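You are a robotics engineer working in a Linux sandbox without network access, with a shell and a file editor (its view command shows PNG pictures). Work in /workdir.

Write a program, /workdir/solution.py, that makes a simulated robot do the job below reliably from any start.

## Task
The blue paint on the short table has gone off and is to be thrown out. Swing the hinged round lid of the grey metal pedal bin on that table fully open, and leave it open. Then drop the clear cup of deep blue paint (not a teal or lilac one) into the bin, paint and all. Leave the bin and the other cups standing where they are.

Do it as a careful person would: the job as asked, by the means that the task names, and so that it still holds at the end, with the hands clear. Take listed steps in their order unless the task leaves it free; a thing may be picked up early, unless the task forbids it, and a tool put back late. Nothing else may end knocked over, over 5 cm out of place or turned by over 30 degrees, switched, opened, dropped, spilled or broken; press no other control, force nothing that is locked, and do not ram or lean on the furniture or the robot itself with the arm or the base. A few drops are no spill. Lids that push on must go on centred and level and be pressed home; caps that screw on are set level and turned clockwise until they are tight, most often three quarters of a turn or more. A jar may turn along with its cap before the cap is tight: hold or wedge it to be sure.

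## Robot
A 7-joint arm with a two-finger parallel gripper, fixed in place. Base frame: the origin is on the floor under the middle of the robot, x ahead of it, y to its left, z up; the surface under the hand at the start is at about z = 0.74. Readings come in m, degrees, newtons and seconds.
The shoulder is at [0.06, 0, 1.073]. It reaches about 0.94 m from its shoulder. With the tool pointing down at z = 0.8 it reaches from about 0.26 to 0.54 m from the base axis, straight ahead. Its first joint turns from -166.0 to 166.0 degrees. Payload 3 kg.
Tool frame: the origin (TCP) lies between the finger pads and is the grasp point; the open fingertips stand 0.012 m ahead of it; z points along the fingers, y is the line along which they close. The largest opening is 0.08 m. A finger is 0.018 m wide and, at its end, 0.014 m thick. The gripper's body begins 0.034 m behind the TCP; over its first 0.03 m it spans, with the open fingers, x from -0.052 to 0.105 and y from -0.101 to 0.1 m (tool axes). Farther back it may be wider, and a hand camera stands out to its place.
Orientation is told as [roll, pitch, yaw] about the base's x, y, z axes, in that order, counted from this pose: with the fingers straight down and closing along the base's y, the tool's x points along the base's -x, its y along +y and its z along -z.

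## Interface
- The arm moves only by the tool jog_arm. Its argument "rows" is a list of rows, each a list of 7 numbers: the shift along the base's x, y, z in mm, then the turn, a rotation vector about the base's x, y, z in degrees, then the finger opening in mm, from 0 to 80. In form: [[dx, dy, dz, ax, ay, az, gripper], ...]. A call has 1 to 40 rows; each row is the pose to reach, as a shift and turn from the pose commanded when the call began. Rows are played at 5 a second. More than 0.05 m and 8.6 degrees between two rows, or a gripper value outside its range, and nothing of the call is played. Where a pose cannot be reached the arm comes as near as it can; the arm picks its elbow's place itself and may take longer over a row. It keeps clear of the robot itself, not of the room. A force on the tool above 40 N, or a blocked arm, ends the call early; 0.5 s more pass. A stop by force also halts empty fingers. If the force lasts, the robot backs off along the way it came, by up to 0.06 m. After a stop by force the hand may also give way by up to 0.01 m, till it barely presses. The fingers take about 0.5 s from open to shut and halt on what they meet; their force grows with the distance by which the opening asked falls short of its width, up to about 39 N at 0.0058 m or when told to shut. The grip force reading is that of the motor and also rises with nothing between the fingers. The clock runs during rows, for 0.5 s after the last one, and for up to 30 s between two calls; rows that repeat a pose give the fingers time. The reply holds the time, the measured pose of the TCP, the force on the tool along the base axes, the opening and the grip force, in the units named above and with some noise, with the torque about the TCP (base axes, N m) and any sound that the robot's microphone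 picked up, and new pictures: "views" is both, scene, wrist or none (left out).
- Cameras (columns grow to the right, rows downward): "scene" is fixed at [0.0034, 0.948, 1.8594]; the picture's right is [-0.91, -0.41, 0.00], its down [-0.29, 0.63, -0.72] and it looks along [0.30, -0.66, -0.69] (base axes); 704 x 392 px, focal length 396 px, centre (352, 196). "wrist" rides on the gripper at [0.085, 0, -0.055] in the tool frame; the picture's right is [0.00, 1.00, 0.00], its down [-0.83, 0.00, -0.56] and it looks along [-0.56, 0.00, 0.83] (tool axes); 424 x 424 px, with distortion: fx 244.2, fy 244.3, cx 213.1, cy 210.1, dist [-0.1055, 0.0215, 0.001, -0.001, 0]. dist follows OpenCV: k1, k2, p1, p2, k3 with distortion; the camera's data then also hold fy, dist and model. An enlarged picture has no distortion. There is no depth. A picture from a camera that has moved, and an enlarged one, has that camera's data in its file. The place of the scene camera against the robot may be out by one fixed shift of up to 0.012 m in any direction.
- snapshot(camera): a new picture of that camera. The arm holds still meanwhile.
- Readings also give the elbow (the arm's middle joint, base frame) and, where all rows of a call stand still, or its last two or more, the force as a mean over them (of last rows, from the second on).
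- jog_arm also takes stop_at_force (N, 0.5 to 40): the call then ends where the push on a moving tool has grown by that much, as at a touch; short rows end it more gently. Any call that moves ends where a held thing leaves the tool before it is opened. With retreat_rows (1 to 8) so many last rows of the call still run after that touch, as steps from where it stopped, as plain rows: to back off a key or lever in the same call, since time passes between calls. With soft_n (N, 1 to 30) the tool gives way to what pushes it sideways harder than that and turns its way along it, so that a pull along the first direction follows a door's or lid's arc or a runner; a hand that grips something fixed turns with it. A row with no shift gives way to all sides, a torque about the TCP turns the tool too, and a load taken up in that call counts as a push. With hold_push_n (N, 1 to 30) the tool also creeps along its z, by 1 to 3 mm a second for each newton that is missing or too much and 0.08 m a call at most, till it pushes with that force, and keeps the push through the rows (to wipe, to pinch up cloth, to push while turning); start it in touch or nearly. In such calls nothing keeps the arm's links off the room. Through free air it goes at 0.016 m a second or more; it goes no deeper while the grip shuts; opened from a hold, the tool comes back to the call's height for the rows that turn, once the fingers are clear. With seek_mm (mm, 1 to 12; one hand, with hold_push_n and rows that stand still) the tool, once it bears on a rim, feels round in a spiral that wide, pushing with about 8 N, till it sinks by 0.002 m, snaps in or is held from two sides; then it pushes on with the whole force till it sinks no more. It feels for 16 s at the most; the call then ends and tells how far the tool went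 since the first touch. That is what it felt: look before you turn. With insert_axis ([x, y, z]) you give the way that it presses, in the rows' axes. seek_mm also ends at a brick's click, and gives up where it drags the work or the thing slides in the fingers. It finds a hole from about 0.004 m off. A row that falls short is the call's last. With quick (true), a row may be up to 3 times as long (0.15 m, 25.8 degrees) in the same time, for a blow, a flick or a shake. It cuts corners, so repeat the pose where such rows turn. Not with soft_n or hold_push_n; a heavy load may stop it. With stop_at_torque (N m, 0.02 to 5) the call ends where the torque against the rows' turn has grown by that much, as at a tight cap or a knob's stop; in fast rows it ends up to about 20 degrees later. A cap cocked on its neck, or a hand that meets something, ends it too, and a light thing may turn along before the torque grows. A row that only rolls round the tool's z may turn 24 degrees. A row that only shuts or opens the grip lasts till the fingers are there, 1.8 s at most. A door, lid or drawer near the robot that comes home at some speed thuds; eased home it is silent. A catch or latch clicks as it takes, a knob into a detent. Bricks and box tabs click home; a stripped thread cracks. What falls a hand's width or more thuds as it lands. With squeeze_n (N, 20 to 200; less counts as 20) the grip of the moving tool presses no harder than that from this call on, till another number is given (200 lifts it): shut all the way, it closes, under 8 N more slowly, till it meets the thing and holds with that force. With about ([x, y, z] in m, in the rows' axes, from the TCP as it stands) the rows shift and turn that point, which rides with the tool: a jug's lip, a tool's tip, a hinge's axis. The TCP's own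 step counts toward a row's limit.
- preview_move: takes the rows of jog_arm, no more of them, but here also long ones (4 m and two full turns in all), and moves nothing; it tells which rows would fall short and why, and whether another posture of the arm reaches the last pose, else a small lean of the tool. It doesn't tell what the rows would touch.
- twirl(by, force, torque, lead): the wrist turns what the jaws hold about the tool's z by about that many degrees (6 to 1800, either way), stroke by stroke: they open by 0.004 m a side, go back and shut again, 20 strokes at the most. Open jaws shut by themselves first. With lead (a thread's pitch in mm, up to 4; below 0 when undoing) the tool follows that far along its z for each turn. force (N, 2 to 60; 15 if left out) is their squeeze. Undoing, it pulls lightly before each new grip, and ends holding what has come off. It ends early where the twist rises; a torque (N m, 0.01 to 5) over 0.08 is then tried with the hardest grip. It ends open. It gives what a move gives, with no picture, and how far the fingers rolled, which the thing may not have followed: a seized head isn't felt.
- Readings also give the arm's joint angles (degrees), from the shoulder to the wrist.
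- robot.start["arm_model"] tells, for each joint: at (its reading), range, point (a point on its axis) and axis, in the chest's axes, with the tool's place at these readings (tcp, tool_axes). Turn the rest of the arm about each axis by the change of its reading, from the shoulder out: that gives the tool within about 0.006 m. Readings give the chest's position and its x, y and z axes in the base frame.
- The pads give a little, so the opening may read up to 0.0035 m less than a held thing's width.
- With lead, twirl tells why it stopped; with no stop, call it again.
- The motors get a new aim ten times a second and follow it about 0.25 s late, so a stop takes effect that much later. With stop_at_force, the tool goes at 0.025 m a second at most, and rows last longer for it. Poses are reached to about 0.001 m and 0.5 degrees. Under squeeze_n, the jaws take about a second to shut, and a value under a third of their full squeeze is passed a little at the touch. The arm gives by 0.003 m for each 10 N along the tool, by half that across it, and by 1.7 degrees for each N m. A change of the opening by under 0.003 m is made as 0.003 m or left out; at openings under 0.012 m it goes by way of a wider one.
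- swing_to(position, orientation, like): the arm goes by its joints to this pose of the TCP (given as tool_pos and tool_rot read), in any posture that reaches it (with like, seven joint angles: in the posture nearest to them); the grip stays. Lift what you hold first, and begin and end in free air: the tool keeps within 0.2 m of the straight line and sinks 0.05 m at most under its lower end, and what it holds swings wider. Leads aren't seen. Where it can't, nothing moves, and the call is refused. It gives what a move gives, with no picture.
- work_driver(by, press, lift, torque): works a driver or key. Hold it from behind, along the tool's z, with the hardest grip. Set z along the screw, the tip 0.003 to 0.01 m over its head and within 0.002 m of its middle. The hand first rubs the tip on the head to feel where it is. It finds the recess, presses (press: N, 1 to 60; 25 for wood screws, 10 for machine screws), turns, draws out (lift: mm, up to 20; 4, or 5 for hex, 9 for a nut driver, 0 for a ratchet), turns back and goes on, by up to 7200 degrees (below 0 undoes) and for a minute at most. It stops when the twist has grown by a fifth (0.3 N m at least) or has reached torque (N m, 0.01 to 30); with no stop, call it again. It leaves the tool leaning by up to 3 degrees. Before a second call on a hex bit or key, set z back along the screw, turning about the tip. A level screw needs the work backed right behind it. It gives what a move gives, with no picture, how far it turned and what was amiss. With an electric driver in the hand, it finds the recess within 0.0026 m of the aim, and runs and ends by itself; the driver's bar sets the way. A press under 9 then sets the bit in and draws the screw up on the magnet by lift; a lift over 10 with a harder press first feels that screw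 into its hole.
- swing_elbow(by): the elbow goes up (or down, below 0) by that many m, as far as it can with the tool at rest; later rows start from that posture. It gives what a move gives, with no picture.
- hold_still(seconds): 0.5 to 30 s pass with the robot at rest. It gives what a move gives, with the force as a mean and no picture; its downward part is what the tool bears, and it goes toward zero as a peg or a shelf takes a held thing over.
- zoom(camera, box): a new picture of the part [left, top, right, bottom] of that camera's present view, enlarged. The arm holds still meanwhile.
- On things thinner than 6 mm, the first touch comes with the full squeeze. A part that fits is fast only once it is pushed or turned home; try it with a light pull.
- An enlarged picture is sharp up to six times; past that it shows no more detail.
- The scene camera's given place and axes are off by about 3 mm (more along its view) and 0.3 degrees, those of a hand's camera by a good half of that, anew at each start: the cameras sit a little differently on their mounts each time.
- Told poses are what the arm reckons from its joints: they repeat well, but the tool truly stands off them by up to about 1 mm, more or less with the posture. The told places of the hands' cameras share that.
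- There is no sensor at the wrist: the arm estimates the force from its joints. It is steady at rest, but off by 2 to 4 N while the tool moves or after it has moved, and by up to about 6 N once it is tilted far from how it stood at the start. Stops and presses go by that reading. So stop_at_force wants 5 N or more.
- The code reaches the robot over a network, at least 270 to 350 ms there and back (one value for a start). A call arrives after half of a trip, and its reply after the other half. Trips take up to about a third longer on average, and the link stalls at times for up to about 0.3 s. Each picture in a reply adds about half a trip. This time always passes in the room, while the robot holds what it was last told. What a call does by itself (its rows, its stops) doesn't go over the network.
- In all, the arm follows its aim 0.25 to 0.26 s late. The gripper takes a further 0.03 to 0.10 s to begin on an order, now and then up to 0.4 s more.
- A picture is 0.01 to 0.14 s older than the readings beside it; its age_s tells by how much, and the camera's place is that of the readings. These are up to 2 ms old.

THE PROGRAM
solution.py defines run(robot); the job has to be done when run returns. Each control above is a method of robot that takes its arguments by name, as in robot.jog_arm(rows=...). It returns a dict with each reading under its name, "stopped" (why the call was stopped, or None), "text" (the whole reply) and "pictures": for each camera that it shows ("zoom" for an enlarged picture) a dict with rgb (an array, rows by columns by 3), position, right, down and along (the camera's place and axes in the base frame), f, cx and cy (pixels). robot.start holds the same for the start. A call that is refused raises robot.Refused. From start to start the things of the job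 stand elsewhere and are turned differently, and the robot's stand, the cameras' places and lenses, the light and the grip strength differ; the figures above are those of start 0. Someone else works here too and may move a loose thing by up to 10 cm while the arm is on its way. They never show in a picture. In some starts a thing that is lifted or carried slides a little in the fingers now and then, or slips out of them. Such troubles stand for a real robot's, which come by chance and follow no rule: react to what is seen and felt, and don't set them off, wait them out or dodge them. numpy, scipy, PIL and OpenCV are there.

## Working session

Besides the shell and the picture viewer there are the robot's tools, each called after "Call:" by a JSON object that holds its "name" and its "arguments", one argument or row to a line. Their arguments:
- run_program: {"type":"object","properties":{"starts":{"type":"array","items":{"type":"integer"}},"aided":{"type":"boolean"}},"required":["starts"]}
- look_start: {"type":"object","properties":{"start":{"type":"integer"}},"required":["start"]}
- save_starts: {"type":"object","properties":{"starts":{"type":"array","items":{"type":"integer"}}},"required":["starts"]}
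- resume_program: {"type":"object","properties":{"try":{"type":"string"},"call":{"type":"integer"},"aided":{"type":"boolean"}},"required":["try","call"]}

Start 0 reads:
clock: 0.0
tool_pos: [-0.0966, 0.3991, 1.4606]
tool_rot: [0.0, 0.0, -0.1]
force: [0.0, 0.0, 0.0]
moment: [0.0, 0.0, 0.0]
width: 0.08
finger_force: 0.0
joint angles: [65.2, 50.0, 140.5, 54.8, -69.2, 148.6, -208.7]
elbow: [0.0971, 0.2051, 1.3252]
chest position: [-0.0002, 0.0001, 1.0729]
chest axes: [[1.0, 0.0, 0.0], [0.0, 1.0, 0.0], [0.0, 0.0, 1.0]]
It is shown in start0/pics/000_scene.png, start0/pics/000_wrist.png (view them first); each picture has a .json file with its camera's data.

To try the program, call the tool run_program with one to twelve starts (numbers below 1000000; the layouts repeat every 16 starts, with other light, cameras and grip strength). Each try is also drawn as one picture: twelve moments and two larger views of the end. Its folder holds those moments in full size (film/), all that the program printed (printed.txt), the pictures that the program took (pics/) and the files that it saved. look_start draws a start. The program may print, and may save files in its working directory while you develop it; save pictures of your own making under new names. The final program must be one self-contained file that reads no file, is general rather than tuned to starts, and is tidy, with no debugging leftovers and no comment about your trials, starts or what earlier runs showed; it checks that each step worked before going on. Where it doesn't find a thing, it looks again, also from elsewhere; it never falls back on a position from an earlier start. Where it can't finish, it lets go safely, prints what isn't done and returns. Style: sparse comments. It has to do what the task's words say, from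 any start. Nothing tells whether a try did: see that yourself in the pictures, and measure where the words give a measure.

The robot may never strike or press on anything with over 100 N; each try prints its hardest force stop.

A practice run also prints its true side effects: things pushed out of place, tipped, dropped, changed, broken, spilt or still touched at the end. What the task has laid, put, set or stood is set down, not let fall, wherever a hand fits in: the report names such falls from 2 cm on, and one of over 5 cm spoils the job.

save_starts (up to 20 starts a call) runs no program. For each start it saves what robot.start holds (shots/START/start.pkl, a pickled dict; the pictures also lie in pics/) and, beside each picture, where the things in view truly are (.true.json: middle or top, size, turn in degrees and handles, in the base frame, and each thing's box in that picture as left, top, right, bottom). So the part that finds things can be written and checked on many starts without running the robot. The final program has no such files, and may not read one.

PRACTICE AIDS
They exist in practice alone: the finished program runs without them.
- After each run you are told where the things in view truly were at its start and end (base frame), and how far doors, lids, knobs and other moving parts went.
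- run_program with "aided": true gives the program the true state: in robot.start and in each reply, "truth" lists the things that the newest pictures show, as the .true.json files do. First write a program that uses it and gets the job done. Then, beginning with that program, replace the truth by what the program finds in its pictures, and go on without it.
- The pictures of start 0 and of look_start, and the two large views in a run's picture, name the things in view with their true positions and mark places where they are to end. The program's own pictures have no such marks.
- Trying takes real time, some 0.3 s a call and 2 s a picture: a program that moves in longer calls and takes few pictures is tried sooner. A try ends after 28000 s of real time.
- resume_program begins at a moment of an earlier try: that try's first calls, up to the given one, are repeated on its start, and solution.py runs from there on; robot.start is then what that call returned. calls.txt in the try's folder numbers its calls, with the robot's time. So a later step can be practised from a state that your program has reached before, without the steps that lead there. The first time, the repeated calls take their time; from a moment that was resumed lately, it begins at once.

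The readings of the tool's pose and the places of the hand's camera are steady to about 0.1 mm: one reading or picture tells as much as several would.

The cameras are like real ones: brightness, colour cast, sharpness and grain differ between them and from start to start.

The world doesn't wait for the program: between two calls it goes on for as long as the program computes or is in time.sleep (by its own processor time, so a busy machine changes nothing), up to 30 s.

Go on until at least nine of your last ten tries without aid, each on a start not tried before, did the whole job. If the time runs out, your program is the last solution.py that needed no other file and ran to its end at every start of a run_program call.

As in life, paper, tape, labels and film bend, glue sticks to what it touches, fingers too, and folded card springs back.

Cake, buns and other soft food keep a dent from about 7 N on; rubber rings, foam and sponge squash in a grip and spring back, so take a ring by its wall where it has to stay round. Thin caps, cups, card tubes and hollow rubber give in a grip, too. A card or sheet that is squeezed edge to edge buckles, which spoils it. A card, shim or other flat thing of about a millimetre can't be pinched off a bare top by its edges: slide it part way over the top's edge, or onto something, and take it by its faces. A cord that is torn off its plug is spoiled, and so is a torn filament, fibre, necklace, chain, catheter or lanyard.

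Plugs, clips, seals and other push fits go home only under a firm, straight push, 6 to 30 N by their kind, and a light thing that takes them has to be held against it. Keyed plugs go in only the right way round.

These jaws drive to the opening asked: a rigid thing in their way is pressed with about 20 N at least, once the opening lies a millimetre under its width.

```bash
cd /workdir; ls -laR . | head -50; cat start0/pics/*.json; nproc; free -g; python3 -c "import cv2, scipy, numpy, sys; print(cv2.__version__, scipy.__version__, numpy.__version__, sys.version)"
```

```text
.:
total 16
drwxr-xr-x  4 agent agent 4096 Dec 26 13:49 .
drwxr-xr-x 22 root  root  4096 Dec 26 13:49 ..
drwxr-xr-x  2 agent agent 4096 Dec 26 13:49 pics
drwxr-xr-x  3 agent agent 4096 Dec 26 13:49 start0

./pics:
total 8
drwxr-xr-x 2 agent agent 4096 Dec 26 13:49 .
drwxr-xr-x 4 agent agent 4096 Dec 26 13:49 ..

./start0:
total 12
drwxr-xr-x 3 agent agent 4096 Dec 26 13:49 .
drwxr-xr-x 4 agent agent 4096 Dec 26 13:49 ..
drwxr-xr-x 2 agent agent 4096 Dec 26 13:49 pics

./start0/pics:
total 744
drwxr-xr-x 2 agent agent   4096 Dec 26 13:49 .
drwxr-xr-x 3 agent agent   4096 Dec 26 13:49 ..
-rw-r--r-- 1 agent agent    197 Jan  1  1970 000_scene.json
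-rw-r--r-- 1 agent agent 505422 Jan  1  1970 000_scene.png
-rw-r--r-- 1 agent agent    271 Jan  1  1970 000_wrist.json
-rw-r--r-- 1 agent agent 233732 Jan  1  1970 000_wrist.png
{"position": [0.0034, 0.948, 1.8594], "right": [-0.9116, -0.411, 0.0], "down": [-0.2852, 0.6326, -0.7201], "along": [0.2959, -0.6565, -0.6939], "f": 395.7, "cx": 352.0, "cy": 196.0, "age_s": 0.084}{"position": [-0.182, 0.4, 1.5155], "right": [0.0007, 1.0, -0.0002], "down": [0.8271, -0.0006, 0.5622], "along": [0.5622, -0.0006, -0.8271], "f": 244.2, "cx": 213.1, "cy": 210.1, "fy": 244.3, "dist": [-0.1055, 0.0215, 0.001, -0.001, 0], "model": "radial", "age_s": 0.031}2
               total        used        free      shared  buff/cache   available
Mem:               3           0           3           0           0           3
Swap:              0           0           0
4.12.0 1.16.1 2.3.5 3.13.15 (main, Aug  5 2026, 12:25:43) [GCC 15.3.0]
```

View /workdir/start0/pics/000_scene.png

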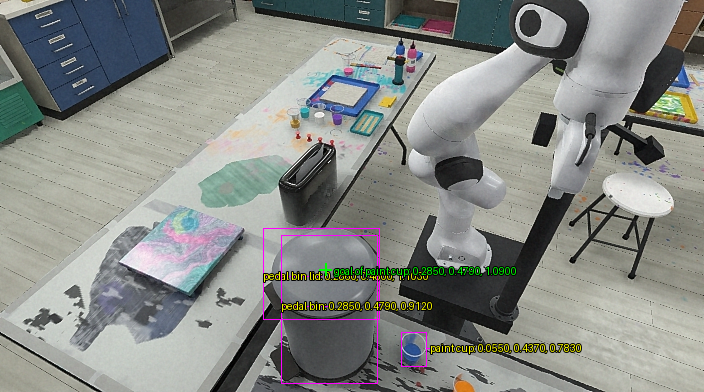

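View /workdir/start0/pics/000_wrist.png

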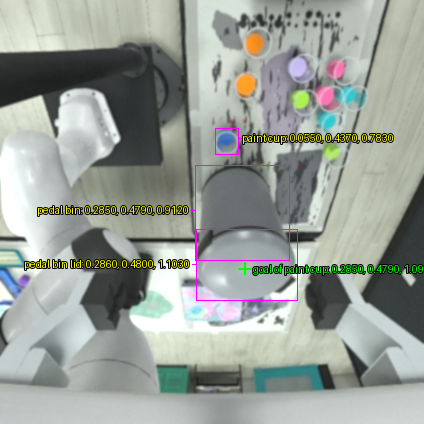

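Call:
{"name": "save_starts", "arguments": {
  "starts": [0,1,2,3,4,5,6,7,8,9,10,11,12,13,14,15]
}}

```text
shots/0: start.pkl, pics/000_scene.true.json, pics/000_wrist.true.json
shots/1: start.pkl, pics/000_scene.true.json, pics/000_wrist.true.json
shots/2: start.pkl, pics/000_scene.true.json, pics/000_wrist.true.json
shots/3: start.pkl, pics/000_scene.true.json, pics/000_wrist.true.json
shots/4: start.pkl, pics/000_scene.true.json, pics/000_wrist.true.json
shots/5: start.pkl, pics/000_scene.true.json, pics/000_wrist.true.json
shots/6: start.pkl, pics/000_scene.true.json, pics/000_wrist.true.json
shots/7: start.pkl, pics/000_scene.true.json, pics/000_wrist.true.json
shots/8: start.pkl, pics/000_scene.true.json, pics/000_wrist.true.json
shots/9: start.pkl, pics/000_scene.true.json, pics/000_wrist.true.json
shots/10: start.pkl, pics/000_scene.true.json, pics/000_wrist.true.json
shots/11: start.pkl, pics/000_scene.true.json, pics/000_wrist.true.json
shots/12: start.pkl, pics/000_scene.true.json, pics/000_wrist.true.json
shots/13: start.pkl, pics/000_scene.true.json, pics/000_wrist.true.json
shots/14: start.pkl, pics/000_scene.true.json, pics/000_wrist.true.json
shots/15: start.pkl, pics/000_scene.true.json, pics/000_wrist.true.json
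```

```bash
cd /workdir; ls -R shots/0; cat shots/0/pics/*.true.json; python3 -c "
import pickle
s=pickle.load(open('shots/0/start.pkl','rb'))
for k,v in s.items():
    if k=='pictures':
        for c,p in v.items(): print(c,{a:(b if a!='rgb' else b.shape) for a,b in p.items()})
    else: print(k,v)
"
```

```text
shots/0:
pics
start.pkl

shots/0/pics:
000_scene.json
000_scene.png
000_scene.true.json
000_wrist.json
000_wrist.png
000_wrist.true.json
{"time_s": 0.0, "things": [{"name": "pedal bin lid", "centre": [0.286, 0.48, 1.103], "handles": [[0.356, 0.596, 1.091]], "moves": "turns", "axis": [0.85, -0.52, 0.0], "pivot": [0.22, 0.372, 1.089], "now": -0.0, "shut_open": [0.0, 94.0], "box": [263, 228, 379, 319]}, {"name": "paint cup", "centre": [0.055, 0.437, 0.783], "size": [0.066, 0.063, 0.085], "yaw": -32.0, "tilt": 0, "foot_top_z": [0.74, 0.825], "box": [401, 332, 426, 366]}, {"name": "pedal bin", "centre": [0.285, 0.479, 0.912], "size": [0.25, 0.25, 0.345], "yaw": 149.0, "tilt": 0, "foot_top_z": [0.74, 1.085], "box": [281, 235, 377, 383]}]}{"time_s": 0.0, "things": [{"name": "pedal bin lid", "centre": [0.286, 0.48, 1.103], "handles": [[0.356, 0.596, 1.091]], "moves": "turns", "axis": [0.85, -0.52, 0.0], "pivot": [0.22, 0.372, 1.089], "now": -0.0, "shut_open": [0.0, 94.0], "box": [196, 229, 297, 300]}, {"name": "paint cup", "centre": [0.055, 0.437, 0.783], "size": [0.066, 0.063, 0.085], "yaw": -32.0, "tilt": 0, "foot_top_z": [0.74, 0.825], "box": [215, 128, 238, 154]}, {"name": "pedal bin", "centre": [0.285, 0.479, 0.912], "size": [0.25, 0.25, 0.345], "yaw": 149.0, "tilt": 0, "foot_top_z": [0.74, 1.085], "box": [195, 165, 289, 260]}]}stopped None
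text clock: 0.0
tool_pos: [-0.0966, 0.3991, 1.4606]
tool_rot: [0.0, 0.0, -0.1]
force: [0.0, 0.0, 0.0]
moment: [0.0, 0.0, 0.0]
width: 0.08
finger_force: 0.0
joint angles: [65.2, 50.0, 140.5, 54.8, -69.2, 148.6, -208.7]
elbow: [0.0971, 0.2051, 1.3252]
chest position: [-0.0002, 0.0001, 1.0729]
chest axes: [[1.0, 0.0, 0.0], [0.0, 1.0, 0.0], [0.0, 0.0, 1.0]]
clock 0.0
tool_pos [-0.0966, 0.3991, 1.4606]
tool_rot [0.0, 0.0, -0.1]
force [0.0, 0.0, 0.0]
moment [0.0, 0.0, 0.0]
width 0.08
finger_force 0.0
joint angles [65.2, 50.0, 140.5, 54.8, -69.2, 148.6, -208.7]
elbow [0.0971, 0.2051, 1.3252]
chest position [-0.0002, 0.0001, 1.0729]
chest axes [[1.0, 0.0, 0.0], [0.0, 1.0, 0.0], [0.0, 0.0, 1.0]]
scene {'position': array([0.0034, 0.948 , 1.8594]), 'right': array([-0.9116, -0.411 ,  0.    ]), 'down': array([-0.2852,  0.6326, -0.7201]), 'along': array([ 0.2959, -0.6565, -0.6939]), 'f': 395.7, 'cx': 352.0, 'cy': 196.0, 'age_s': 0.084, 'rgb': (392, 704, 3)}
wrist {'position': array([-0.182 ,  0.4   ,  1.5155]), 'right': array([ 7.e-04,  1.e+00, -2.e-04]), 'down': array([ 8.271e-01, -6.000e-04,  5.622e-01]), 'along': array([ 5.622e-01, -6.000e-04, -8.271e-01]), 'f': 244.2, 'cx': 213.1, 'cy': 210.1, 'fy': 244.3, 'dist': array([-0.1055,  0.0215,  0.001 , -0.001 ,  0.    ]), 'model': 'radial', 'age_s': 0.031, 'rgb': (424, 424, 3)}
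arm_model {'at': [65.18, 50.01, 140.5, 54.78, -69.2, 148.59, -208.72], 'range': [[-164.0, 164.0], [-99.0, 99.0], [-164.0, 164.0], [6.0, 174.0], [-164.0, 164.0], [-33.0, 179.0], [-209.0, 119.0]], 'point': [[0.06, 0.0, 0.0], [0.06, 0.0, 0.0], [0.1616, 0.2198, 0.2031], [0.0968, 0.2047, 0.2518], [-0.0193, 0.3568, 0.5948], [-0.0193, 0.3568, 0.5948], [-0.0965, 0.3991, 0.4878]], 'axis': [[0.0, 0.0, 1.0], [-0.9077, 0.4197, 0.0], [0.3216, 0.6954, 0.6426], [0.5288, -0.6949, 0.4874], [-0.4562, 0.2515, 0.8536], [-0.4813, -0.8765, 0.001], [-0.0008, -0.0008, -1.0]], 'slides': [False, False, False, False, False, False, False], 'tcp': [-0.0966, 0.399, 0.3878], 'tool_axes': [[-1.0, 0.0009, 0.0008], [0.0009, 1.0, -0.0008], [-0.0008, -0.0008, -1.0]]}
```

```bash
cd /workdir; cat > mont.py <<'E'
import pickle, json, numpy as np, cv2, sys
S=[pickle.load(open(f'shots/{i}/start.pkl','rb')) for i in range(16)]
for i,s in enumerate(S):
    t=json.load(open(f'shots/{i}/pics/000_wrist.true.json'))['things']
    t2=json.load(open(f'shots/{i}/pics/000_scene.true.json'))['things']
    d={x['name']:x for x in t2+t}
    print(i,s['tool_pos'],s['tool_rot'],s['chest position'],s['joint angles'], s['pictures']['scene']['position'])
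    for n,x in d.items(): print('    ',{k:v for k,v in x.items() if k!='box'})
for cam in ('scene','wrist'):
  for g in range(4):
    ims=[S[i]['pictures'][cam]['rgb'][...,::-1].copy() for i in range(g*4,g*4+4)]
    if cam=='wrist': ims=[cv2.resize(m,None,fx=1.6,fy=1.6,interpolation=cv2.INTER_CUBIC) for m in ims]
    for i,m in enumerate(ims): cv2.putText(m,str(g*4+i),(5,25),0,1,(0,0,255),2)
    cv2.imwrite(f'pics/m_{cam}{g}.png',np.vstack([np.hstack(ims[:2]),np.hstack(ims[2:])]))
E
python3 mont.py
```

```text
0 [-0.0966, 0.3991, 1.4606] [0.0, 0.0, -0.1] [-0.0002, 0.0001, 1.0729] [65.2, 50.0, 140.5, 54.8, -69.2, 148.6, -208.7] [0.0034 0.948  1.8594]
     {'name': 'pedal bin lid', 'centre': [0.286, 0.48, 1.103], 'handles': [[0.356, 0.596, 1.091]], 'moves': 'turns', 'axis': [0.85, -0.52, 0.0], 'pivot': [0.22, 0.372, 1.089], 'now': -0.0, 'shut_open': [0.0, 94.0]}
     {'name': 'paint cup', 'centre': [0.055, 0.437, 0.783], 'size': [0.066, 0.063, 0.085], 'yaw': -32.0, 'tilt': 0, 'foot_top_z': [0.74, 0.825]}
     {'name': 'pedal bin', 'centre': [0.285, 0.479, 0.912], 'size': [0.25, 0.25, 0.345], 'yaw': 149.0, 'tilt': 0, 'foot_top_z': [0.74, 1.085]}
1 [0.1118, 0.3165, 1.461] [0.0, 0.0, 0.0] [-0.0002, -0.0001, 1.073] [66.6, -23.9, 8.1, 81.7, 3.8, 121.9, 76.1] [0.8188 0.4031 1.9343]
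     {'name': 'pedal bin lid', 'centre': [0.491, 0.418, 1.103], 'handles': [[0.544, 0.293, 1.091]], 'moves': 'turns', 'axis': [-0.92, -0.38, 0.0], 'pivot': [0.443, 0.534, 1.089], 'now': -0.0, 'shut_open': [0.0, 94.0]}
     {'name': 'paint cup', 'centre': [0.125, 0.335, 0.783], 'size': [0.066, 0.063, 0.085], 'yaw': -117.0, 'tilt': 0, 'foot_top_z': [0.74, 0.825]}
     {'name': 'pedal bin', 'centre': [0.491, 0.419, 0.912], 'size': [0.25, 0.25, 0.345], 'yaw': 23.0, 'tilt': 0, 'foot_top_z': [0.74, 1.085]}
2 [0.319, 0.1088, 1.461] [0.1, 0.0, 0.1] [-0.0001, -0.0, 1.0729] [1.5, -30.4, 10.3, 86.1, 6.4, 123.7, 13.9] [1.276  0.2196 2.0201]
     {'name': 'pedal bin lid', 'centre': [0.454, 0.58, 1.103], 'handles': [[0.318, 0.582, 1.091]], 'moves': 'turns', 'axis': [0.02, 1.0, 0.0], 'pivot': [0.58, 0.578, 1.089], 'now': -0.0, 'shut_open': [0.0, 94.0]}
     {'name': 'paint cup', 'centre': [0.096, 0.452, 0.783], 'size': [0.066, 0.063, 0.085], 'yaw': -8.0, 'tilt': 0, 'foot_top_z': [0.74, 0.825]}
     {'name': 'pedal bin', 'centre': [0.455, 0.58, 0.912], 'size': [0.25, 0.25, 0.345], 'yaw': -91.0, 'tilt': 0, 'foot_top_z': [0.74, 1.085]}
3 [0.3724, -0.0962, 1.4606] [0.1, 0.0, 0.1] [-0.0001, -0.0, 1.0729] [-5.7, -22.8, -6.8, 81.0, -3.0, 121.7, -13.7] [ 1.1447 -0.0312  1.8331]
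     {'name': 'pedal bin lid', 'centre': [0.71, 0.19, 1.103], 'handles': [[0.73, 0.056, 1.091]], 'moves': 'turns', 'axis': [-0.99, -0.15, 0.0], 'pivot': [0.691, 0.315, 1.089], 'now': -0.0, 'shut_open': [0.0, 94.0]}
     {'name': 'paint cup', 'centre': [0.233, 0.295, 0.783], 'size': [0.066, 0.063, 0.085], 'yaw': 164.0, 'tilt': 0, 'foot_top_z': [0.74, 0.825]}
     {'name': 'pedal bin', 'centre': [0.71, 0.191, 0.912], 'size': [0.25, 0.25, 0.345], 'yaw': 9.0, 'tilt': 0, 'foot_top_z': [0.74, 1.085]}
4 [-0.0897, 0.4002, 1.4611] [0.0, 0.0, -0.1] [-0.0, 0.0, 1.0731] [66.2, 51.3, 142.8, 54.8, -72.1, 150.3, -208.7] [0.9565 0.9032 1.7006]
     {'name': 'pedal bin lid', 'centre': [0.394, 0.73, 1.103], 'handles': [[0.258, 0.732, 1.091]], 'moves': 'turns', 'axis': [0.01, 1.0, 0.0], 'pivot': [0.52, 0.728, 1.089], 'now': -0.0, 'shut_open': [0.0, 94.0]}
     {'name': 'paint cup', 'centre': [0.228, 0.421, 0.783], 'size': [0.066, 0.063, 0.085], 'yaw': 5.0, 'tilt': 0, 'foot_top_z': [0.74, 0.825]}
     {'name': 'pedal bin', 'centre': [0.395, 0.73, 0.912], 'size': [0.25, 0.25, 0.345], 'yaw': -91.0, 'tilt': 0, 'foot_top_z': [0.74, 1.085]}
5 [0.2292, 0.2451, 1.4616] [0.0, -0.1, -0.1] [0.0, -0.0, 1.073] [37.7, -27.6, 9.4, 84.3, 5.0, 122.8, 48.9] [-0.2647  1.2105  2.0932]
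     {'name': 'pedal bin lid', 'centre': [0.411, 0.755, 1.103], 'handles': [[0.296, 0.827, 1.091]], 'moves': 'turns', 'axis': [0.54, 0.84, 0.0], 'pivot': [0.518, 0.687, 1.089], 'now': -0.0, 'shut_open': [0.0, 94.0]}
     {'name': 'paint cup', 'centre': [0.176, 0.611, 0.783], 'size': [0.066, 0.063, 0.085], 'yaw': -109.0, 'tilt': 0, 'foot_top_z': [0.74, 0.825]}
     {'name': 'pedal bin', 'centre': [0.412, 0.754, 0.912], 'size': [0.25, 0.25, 0.345], 'yaw': -122.0, 'tilt': 0, 'foot_top_z': [0.74, 1.085]}
6 [0.0679, 0.3281, 1.4611] [-0.1, -0.1, 0.1] [-0.0001, -0.0, 1.0729] [66.8, -23.2, 12.8, 80.6, 5.8, 122.0, 81.6] [0.6986 0.7785 1.8667]
     {'name': 'pedal bin lid', 'centre': [0.407, 0.473, 1.103], 'handles': [[0.543, 0.473, 1.091]], 'moves': 'turns', 'axis': [0.0, -1.0, 0.0], 'pivot': [0.281, 0.473, 1.089], 'now': -0.0, 'shut_open': [0.0, 94.0]}
     {'name': 'paint cup', 'centre': [0.127, 0.435, 0.783], 'size': [0.066, 0.063, 0.085], 'yaw': 159.0, 'tilt': 0, 'foot_top_z': [0.74, 0.825]}
     {'name': 'pedal bin', 'centre': [0.406, 0.473, 0.912], 'size': [0.25, 0.25, 0.345], 'yaw': 90.0, 'tilt': 0, 'foot_top_z': [0.74, 1.085]}
7 [0.2803, 0.1853, 1.4608] [0.0, 0.0, 0.0] [-0.0001, 0.0001, 1.073] [17.8, -29.5, 11.1, 85.4, 6.5, 123.5, 31.2] [-0.1696  1.0376  1.6541]
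     {'name': 'pedal bin lid', 'centre': [0.316, 0.418, 1.103], 'handles': [[0.18, 0.407, 1.091]], 'moves': 'turns', 'axis': [-0.08, 1.0, 0.0], 'pivot': [0.442, 0.428, 1.089], 'now': -0.0, 'shut_open': [0.0, 94.0]}
     {'name': 'paint cup', 'centre': [0.083, 0.364, 0.783], 'size': [0.066, 0.063, 0.085], 'yaw': 129.0, 'tilt': 0, 'foot_top_z': [0.74, 0.825]}
     {'name': 'pedal bin', 'centre': [0.317, 0.418, 0.912], 'size': [0.25, 0.25, 0.345], 'yaw': -85.0, 'tilt': 0, 'foot_top_z': [0.74, 1.085]}
8 [0.0888, 0.3236, 1.4608] [0.0, 0.0, 0.1] [-0.0, -0.0001, 1.073] [64.7, -23.7, 11.7, 81.2, 5.5, 122.0, 78.3] [ 0.4229 -0.0673  1.8667]
     {'name': 'pedal bin lid', 'centre': [0.463, 0.53, 1.103], 'handles': [[0.593, 0.492, 1.091]], 'moves': 'turns', 'axis': [-0.28, -0.96, 0.0], 'pivot': [0.342, 0.565, 1.089], 'now': -0.0, 'shut_open': [0.0, 94.0]}
     {'name': 'paint cup', 'centre': [0.212, 0.574, 0.783], 'size': [0.066, 0.063, 0.085], 'yaw': 89.0, 'tilt': 0, 'foot_top_z': [0.74, 0.825]}
     {'name': 'pedal bin', 'centre': [0.462, 0.53, 0.912], 'size': [0.25, 0.25, 0.345], 'yaw': 74.0, 'tilt': 0, 'foot_top_z': [0.74, 1.085]}
9 [0.2563, 0.2171, 1.4604] [0.0, 0.3, 0.1] [-0.0001, -0.0, 1.0731] [31.4, -28.1, 8.4, 84.9, 4.9, 123.2, 41.4] [0.533  0.9684 1.9003]
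     {'name': 'pedal bin lid', 'centre': [0.439, 0.521, 1.103], 'handles': [[0.315, 0.576, 1.091]], 'moves': 'turns', 'axis': [0.4, 0.91, 0.0], 'pivot': [0.554, 0.471, 1.089], 'now': -0.0, 'shut_open': [0.0, 94.0]}
     {'name': 'paint cup', 'centre': [0.161, 0.45, 0.783], 'size': [0.066, 0.063, 0.085], 'yaw': -37.0, 'tilt': 0, 'foot_top_z': [0.74, 0.825]}
     {'name': 'pedal bin', 'centre': [0.44, 0.521, 0.912], 'size': [0.25, 0.25, 0.345], 'yaw': -114.0, 'tilt': 0, 'foot_top_z': [0.74, 1.085]}
10 [0.1864, 0.2792, 1.4611] [0.0, 0.0, 0.0] [-0.0001, 0.0, 1.073] [47.7, -26.4, 9.7, 83.4, 5.1, 122.5, 59.2] [0.6652 1.0465 1.7001]
     {'name': 'pedal bin lid', 'centre': [0.388, 0.511, 1.103], 'handles': [[0.522, 0.535, 1.091]], 'moves': 'turns', 'axis': [0.17, -0.99, 0.0], 'pivot': [0.264, 0.49, 1.089], 'now': -0.0, 'shut_open': [0.0, 94.0]}
     {'name': 'paint cup', 'centre': [0.099, 0.45, 0.783], 'size': [0.066, 0.063, 0.085], 'yaw': -153.0, 'tilt': 0, 'foot_top_z': [0.74, 0.825]}
     {'name': 'pedal bin', 'centre': [0.387, 0.511, 0.912], 'size': [0.25, 0.25, 0.345], 'yaw': 100.0, 'tilt': 0, 'foot_top_z': [0.74, 1.085]}
11 [0.2895, 0.17, 1.4866] [0.0, 0.0, 0.0] [0.0002, -0.0002, 1.0732] [33.3, -24.7, 1.7, 77.3, 0.8, 127.4, 35.4] [0.814  0.4524 1.8604]
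     {'name': 'pedal bin lid', 'centre': [0.339, 0.457, 1.103], 'handles': [[0.21, 0.5, 1.091]], 'moves': 'turns', 'axis': [0.31, 0.95, 0.0], 'pivot': [0.459, 0.418, 1.089], 'now': -0.0, 'shut_open': [0.0, 94.0]}
     {'name': 'paint cup', 'centre': [-0.01, 0.423, 0.783], 'size': [0.066, 0.063, 0.085], 'yaw': -148.0, 'tilt': 0, 'foot_top_z': [0.74, 0.825]}
     {'name': 'pedal bin', 'centre': [0.34, 0.457, 0.912], 'size': [0.25, 0.25, 0.345], 'yaw': -108.0, 'tilt': 0, 'foot_top_z': [0.74, 1.085]}
12 [0.3973, 0.0876, 1.4615] [0.0, -0.1, 0.3] [0.0, 0.0, 1.0729] [9.0, -19.1, 3.5, 77.8, 1.4, 121.2, 12.8] [1.1105 0.4109 1.735 ]
     {'name': 'pedal bin lid', 'centre': [0.5, 0.527, 1.103], 'handles': [[0.364, 0.517, 1.091]], 'moves': 'turns', 'axis': [-0.07, 1.0, 0.0], 'pivot': [0.626, 0.536, 1.089], 'now': -0.0, 'shut_open': [0.0, 94.0]}
     {'name': 'paint cup', 'centre': [0.163, 0.291, 0.783], 'size': [0.066, 0.063, 0.085], 'yaw': 84.0, 'tilt': 0, 'foot_top_z': [0.74, 0.825]}
     {'name': 'pedal bin', 'centre': [0.501, 0.527, 0.912], 'size': [0.25, 0.25, 0.345], 'yaw': -86.0, 'tilt': 0, 'foot_top_z': [0.74, 1.085]}
13 [0.0827, 0.3255, 1.4611] [0.0, 0.0, 0.0] [-0.0001, 0.0002, 1.0733] [66.5, -23.4, 11.4, 80.9, 5.3, 121.9, 79.8] [0.495  1.26   1.6981]
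     {'name': 'pedal bin lid', 'centre': [0.337, 0.711, 1.103], 'handles': [[0.202, 0.73, 1.091]], 'moves': 'turns', 'axis': [0.14, 0.99, 0.0], 'pivot': [0.462, 0.693, 1.089], 'now': -0.0, 'shut_open': [0.0, 94.0]}
     {'name': 'paint cup', 'centre': [0.031, 0.428, 0.783], 'size': [0.066, 0.063, 0.085], 'yaw': 135.0, 'tilt': 0, 'foot_top_z': [0.74, 0.825]}
     {'name': 'pedal bin', 'centre': [0.338, 0.711, 0.912], 'size': [0.25, 0.25, 0.345], 'yaw': -98.0, 'tilt': 0, 'foot_top_z': [0.74, 1.085]}
14 [0.175, 0.2867, 1.5057] [0.1, 0.1, 0.0] [0.0, 0.0001, 1.073] [64.4, -17.5, 2.2, 66.7, 1.0, 130.7, 67.2] [ 0.725  -0.0858  1.8241]
     {'name': 'pedal bin lid', 'centre': [0.41, 0.436, 1.103], 'handles': [[0.282, 0.482, 1.091]], 'moves': 'turns', 'axis': [0.34, 0.94, 0.0], 'pivot': [0.529, 0.394, 1.089], 'now': -0.0, 'shut_open': [0.0, 94.0]}
     {'name': 'paint cup', 'centre': [0.108, 0.378, 0.783], 'size': [0.066, 0.063, 0.085], 'yaw': 149.0, 'tilt': 0, 'foot_top_z': [0.74, 0.825]}
     {'name': 'pedal bin', 'centre': [0.411, 0.436, 0.912], 'size': [0.25, 0.25, 0.345], 'yaw': -110.0, 'tilt': 0, 'foot_top_z': [0.74, 1.085]}
15 [0.3243, 0.0881, 1.4609] [0.0, 0.0, 0.0] [0.0002, -0.0, 1.0732] [1.0, -30.4, 8.4, 86.4, 5.1, 123.6, 11.2] [ 0.9288 -0.4349  1.7197]
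     {'name': 'pedal bin lid', 'centre': [0.636, 0.127, 1.103], 'handles': [[0.644, 0.263, 1.091]], 'moves': 'turns', 'axis': [1.0, -0.05, 0.0], 'pivot': [0.63, 0.001, 1.089], 'now': -0.0, 'shut_open': [0.0, 94.0]}
     {'name': 'paint cup', 'centre': [0.257, 0.252, 0.783], 'size': [0.066, 0.063, 0.085], 'yaw': -133.0, 'tilt': 0, 'foot_top_z': [0.74, 0.825]}
     {'name': 'pedal bin', 'centre': [0.636, 0.126, 0.912], 'size': [0.25, 0.25, 0.345], 'yaw': 177.0, 'tilt': 0, 'foot_top_z': [0.74, 1.085]}
```

View /workdir/pics/m_scene0.png

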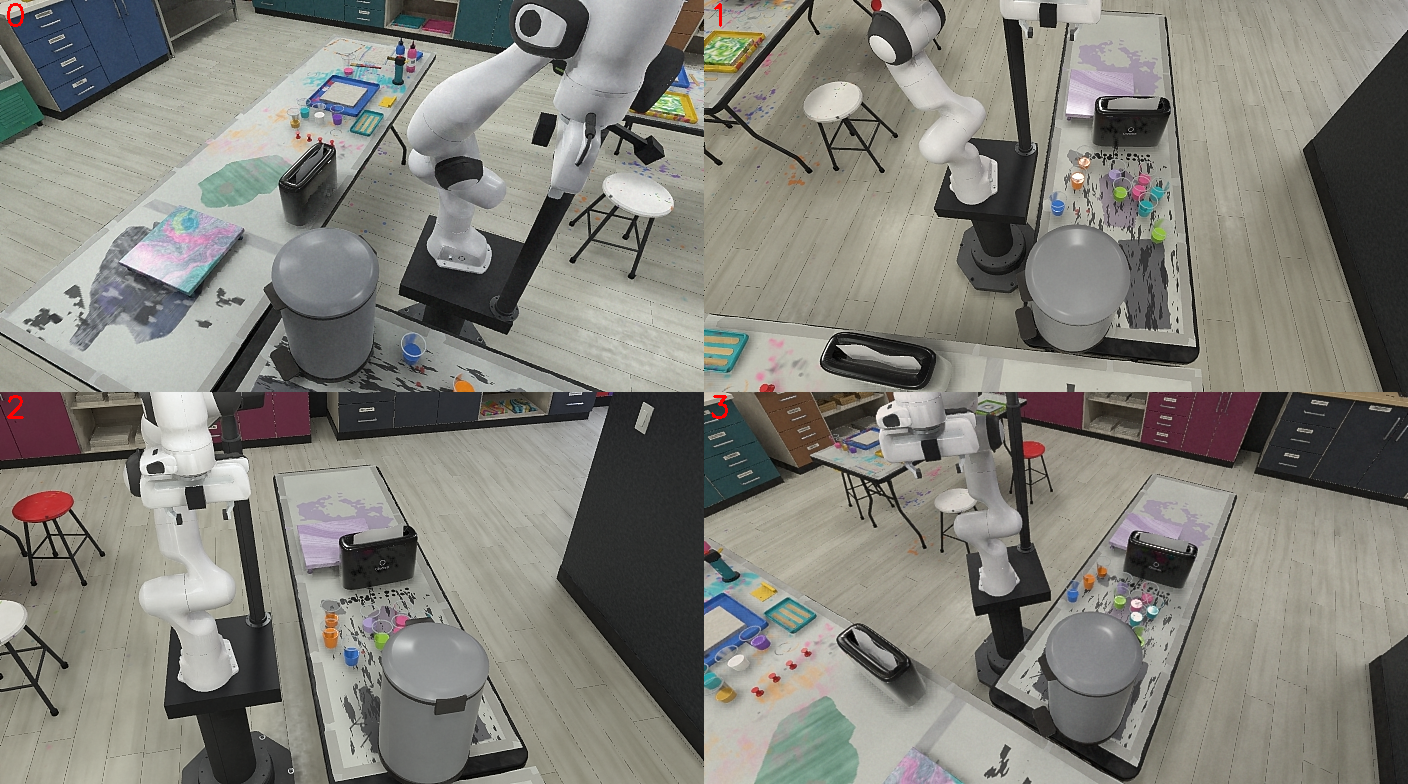

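View /workdir/pics/m_scene1.png

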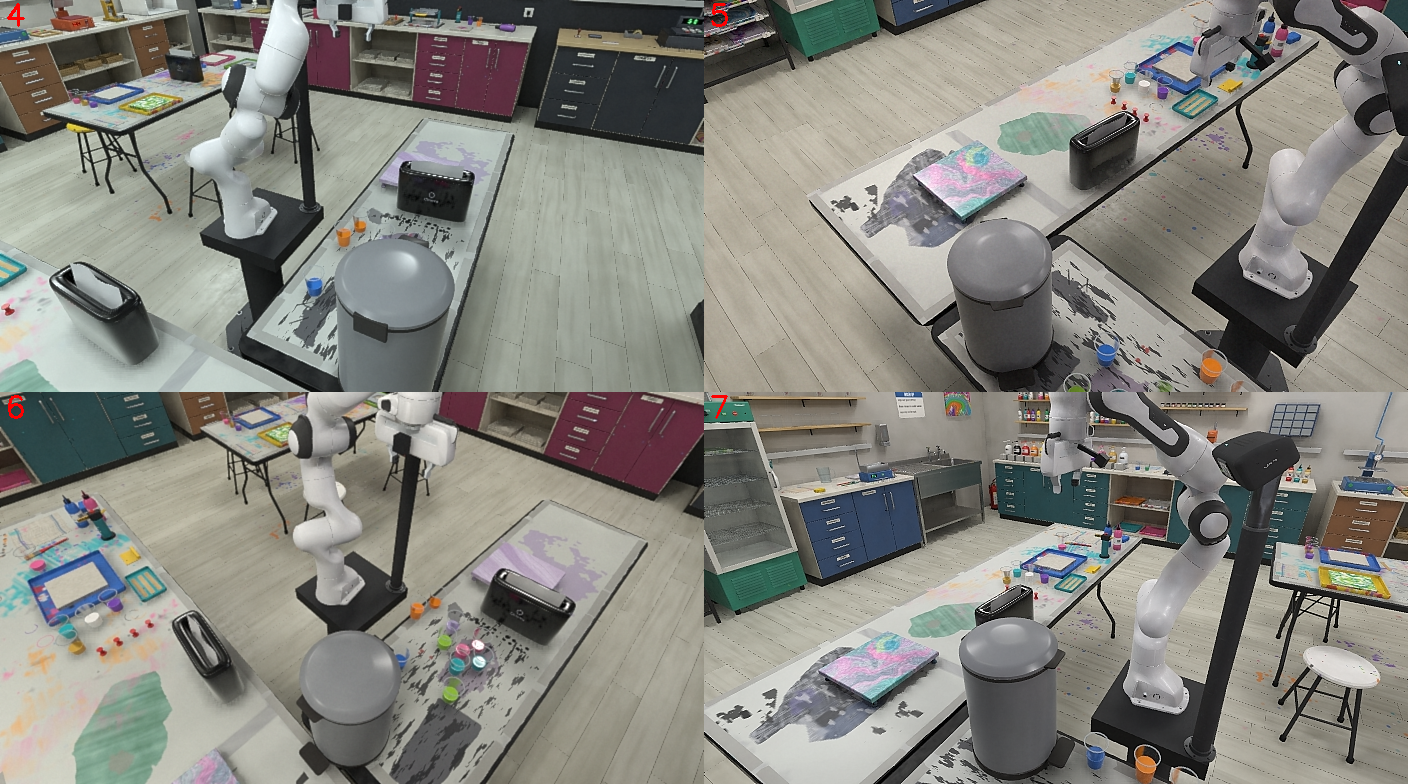

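View /workdir/pics/m_scene2.png

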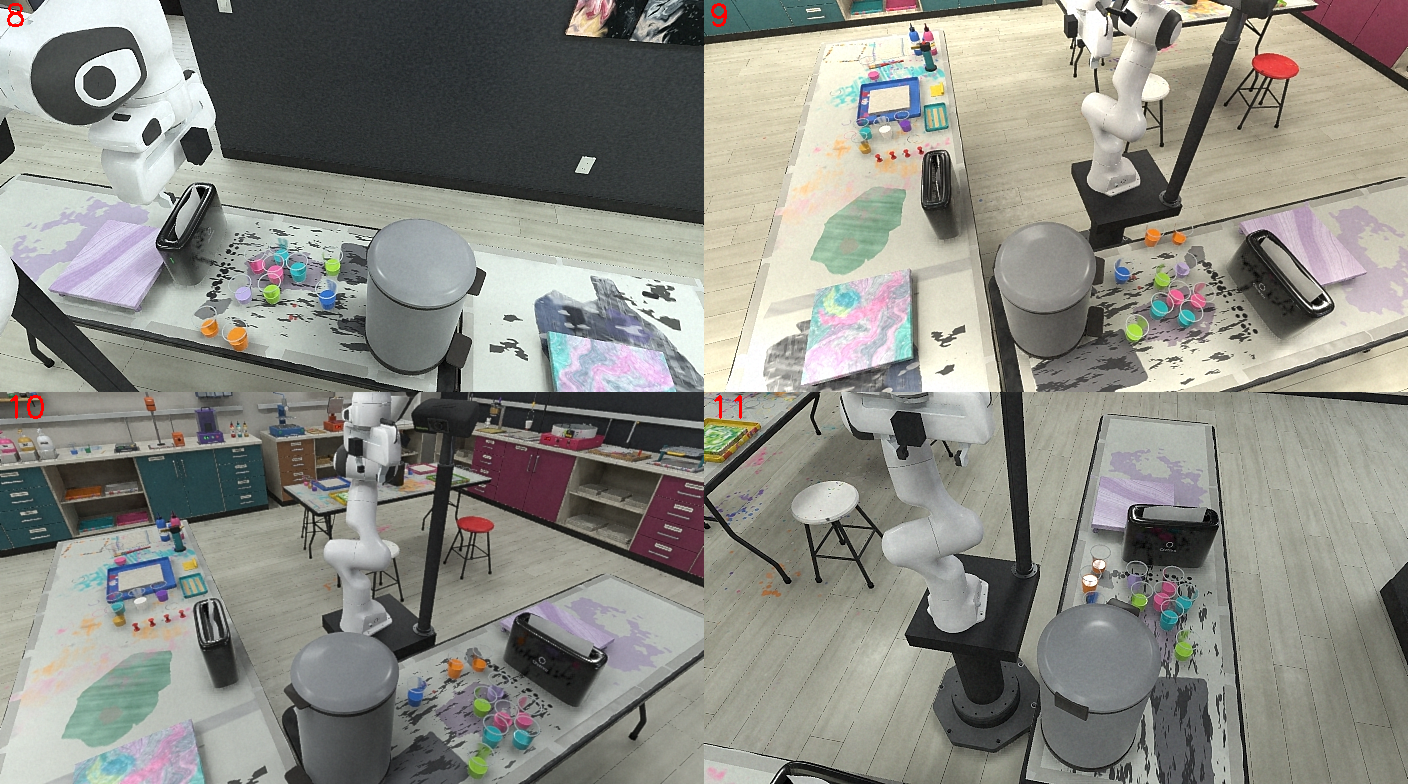

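View /workdir/pics/m_scene3.png

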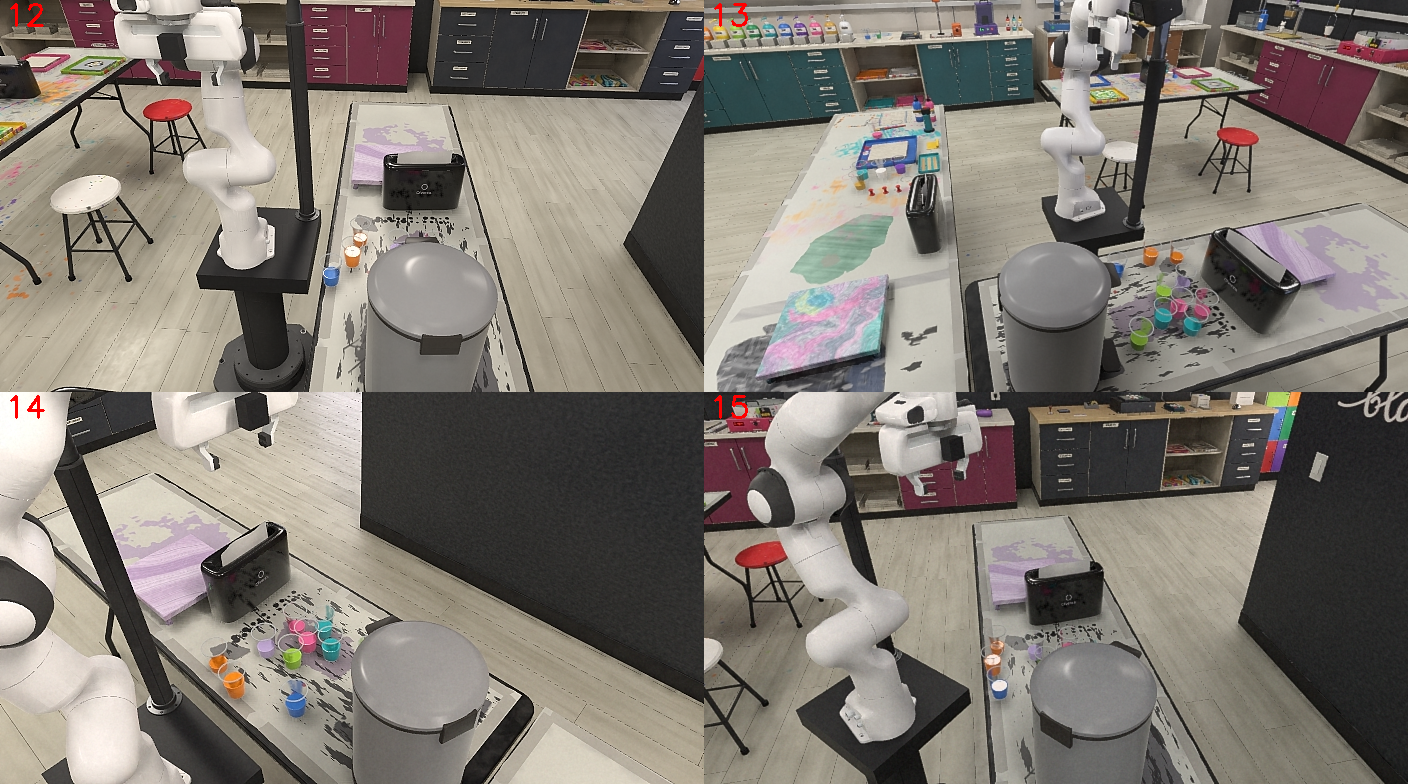

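View /workdir/pics/m_wrist0.png

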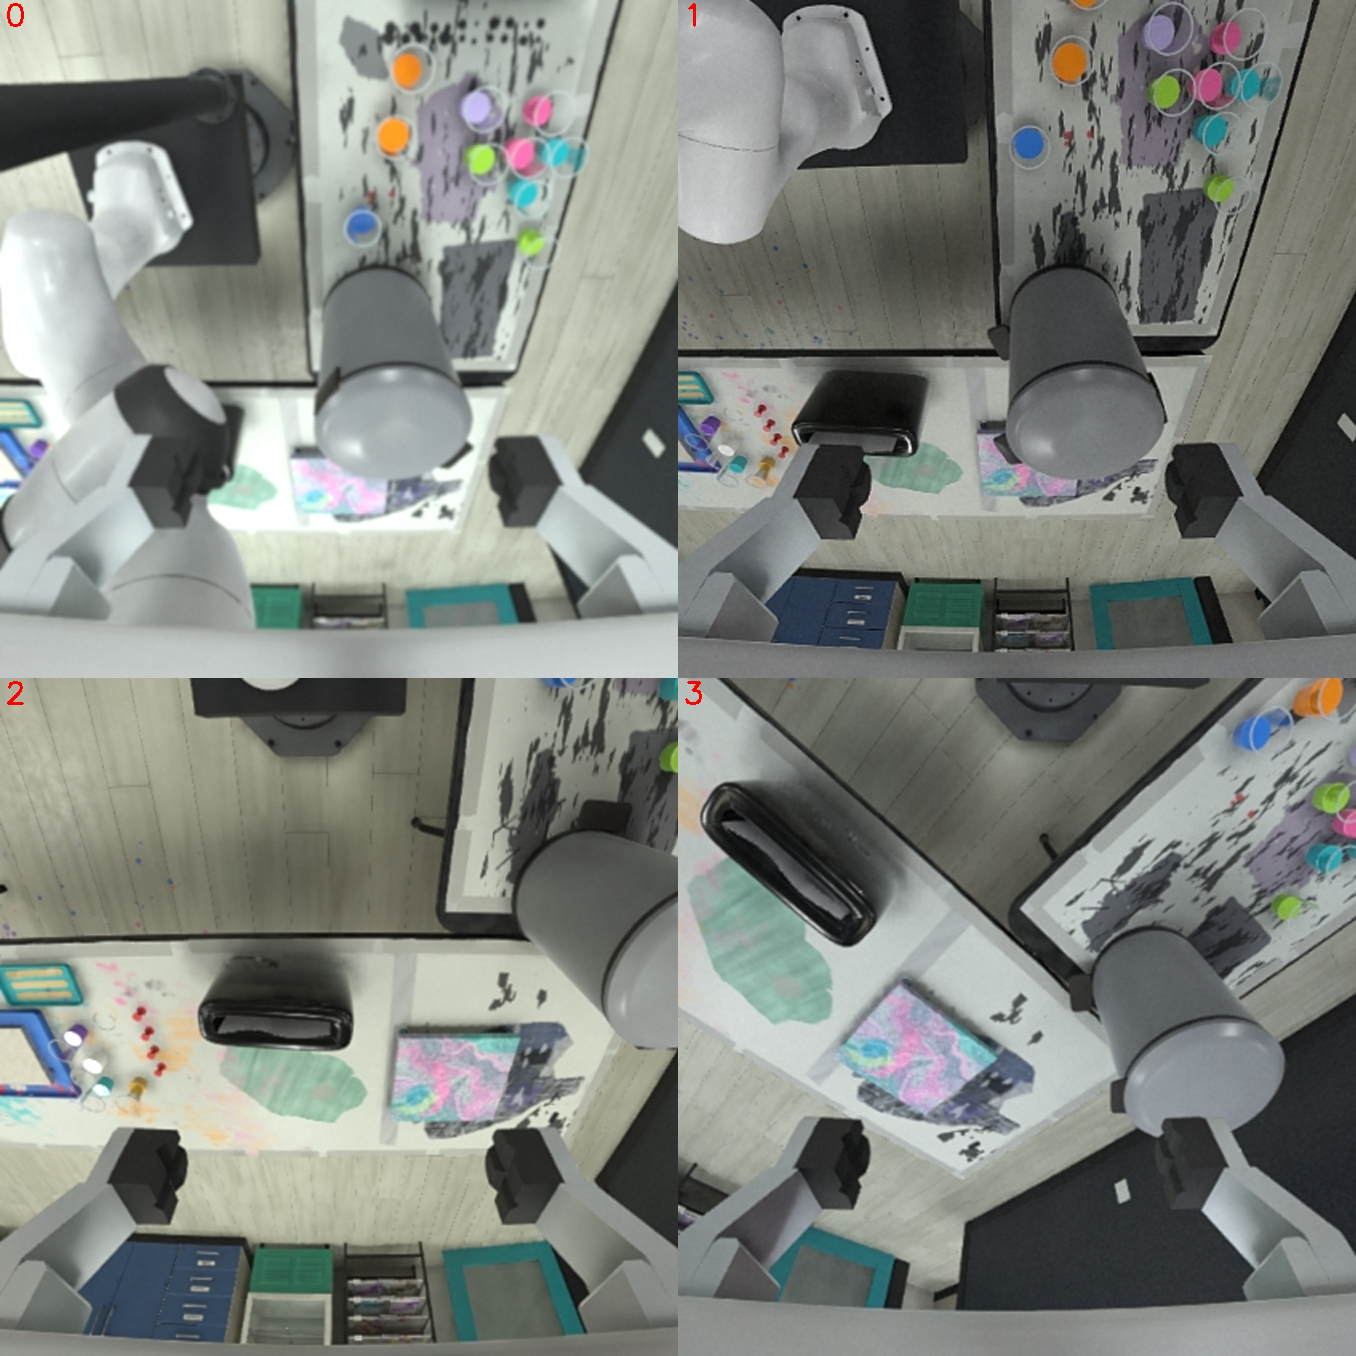

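```bash
cd /workdir; cat > solution.py <<'E'
import numpy as np
def run(robot):
    print([m for m in dir(robot) if not m.startswith('_')])
    T={t['name']:t for t in robot.start['truth']} if isinstance(robot.start['truth'],list) else robot.start['truth']
    print(T)
    p=robot.start['pictures']['scene']
    def proj(x):
        d=np.array(x)-p['position']
        return p['cx']+p['f']*d@p['right']/(d@p['along']),p['cy']+p['f']*d@p['down']/(d@p['along'])
    L=T['pedal bin lid']
    for x,w in ((L['centre'],120),(L['handles'][0],60),(L['pivot'],60),(T['paint cup']['centre'],60)):
        u,v=proj(x)
        try:
            r=robot.zoom(camera='scene',box=[max(0,int(u-w)),max(0,int(v-w*.6)),min(704,int(u+w)),min(392,int(v+w*.6))])
            print({k:(v if k!='rgb' else v.shape) for k,v in r['pictures']['zoom'].items()})
        except robot.Refused as e: print(e)
    r=robot.zoom(camera='wrist',box=[150,150,320,320])
    print({k:(v if k!='rgb' else v.shape) for k,v in r['pictures']['zoom'].items()})
    print(r['text'])
    print(robot.preview_move(rows=[[0,0,-100,0,0,0,80],[900,0,-100,0,0,0,80]]))
E
```

```text
(no output)
```

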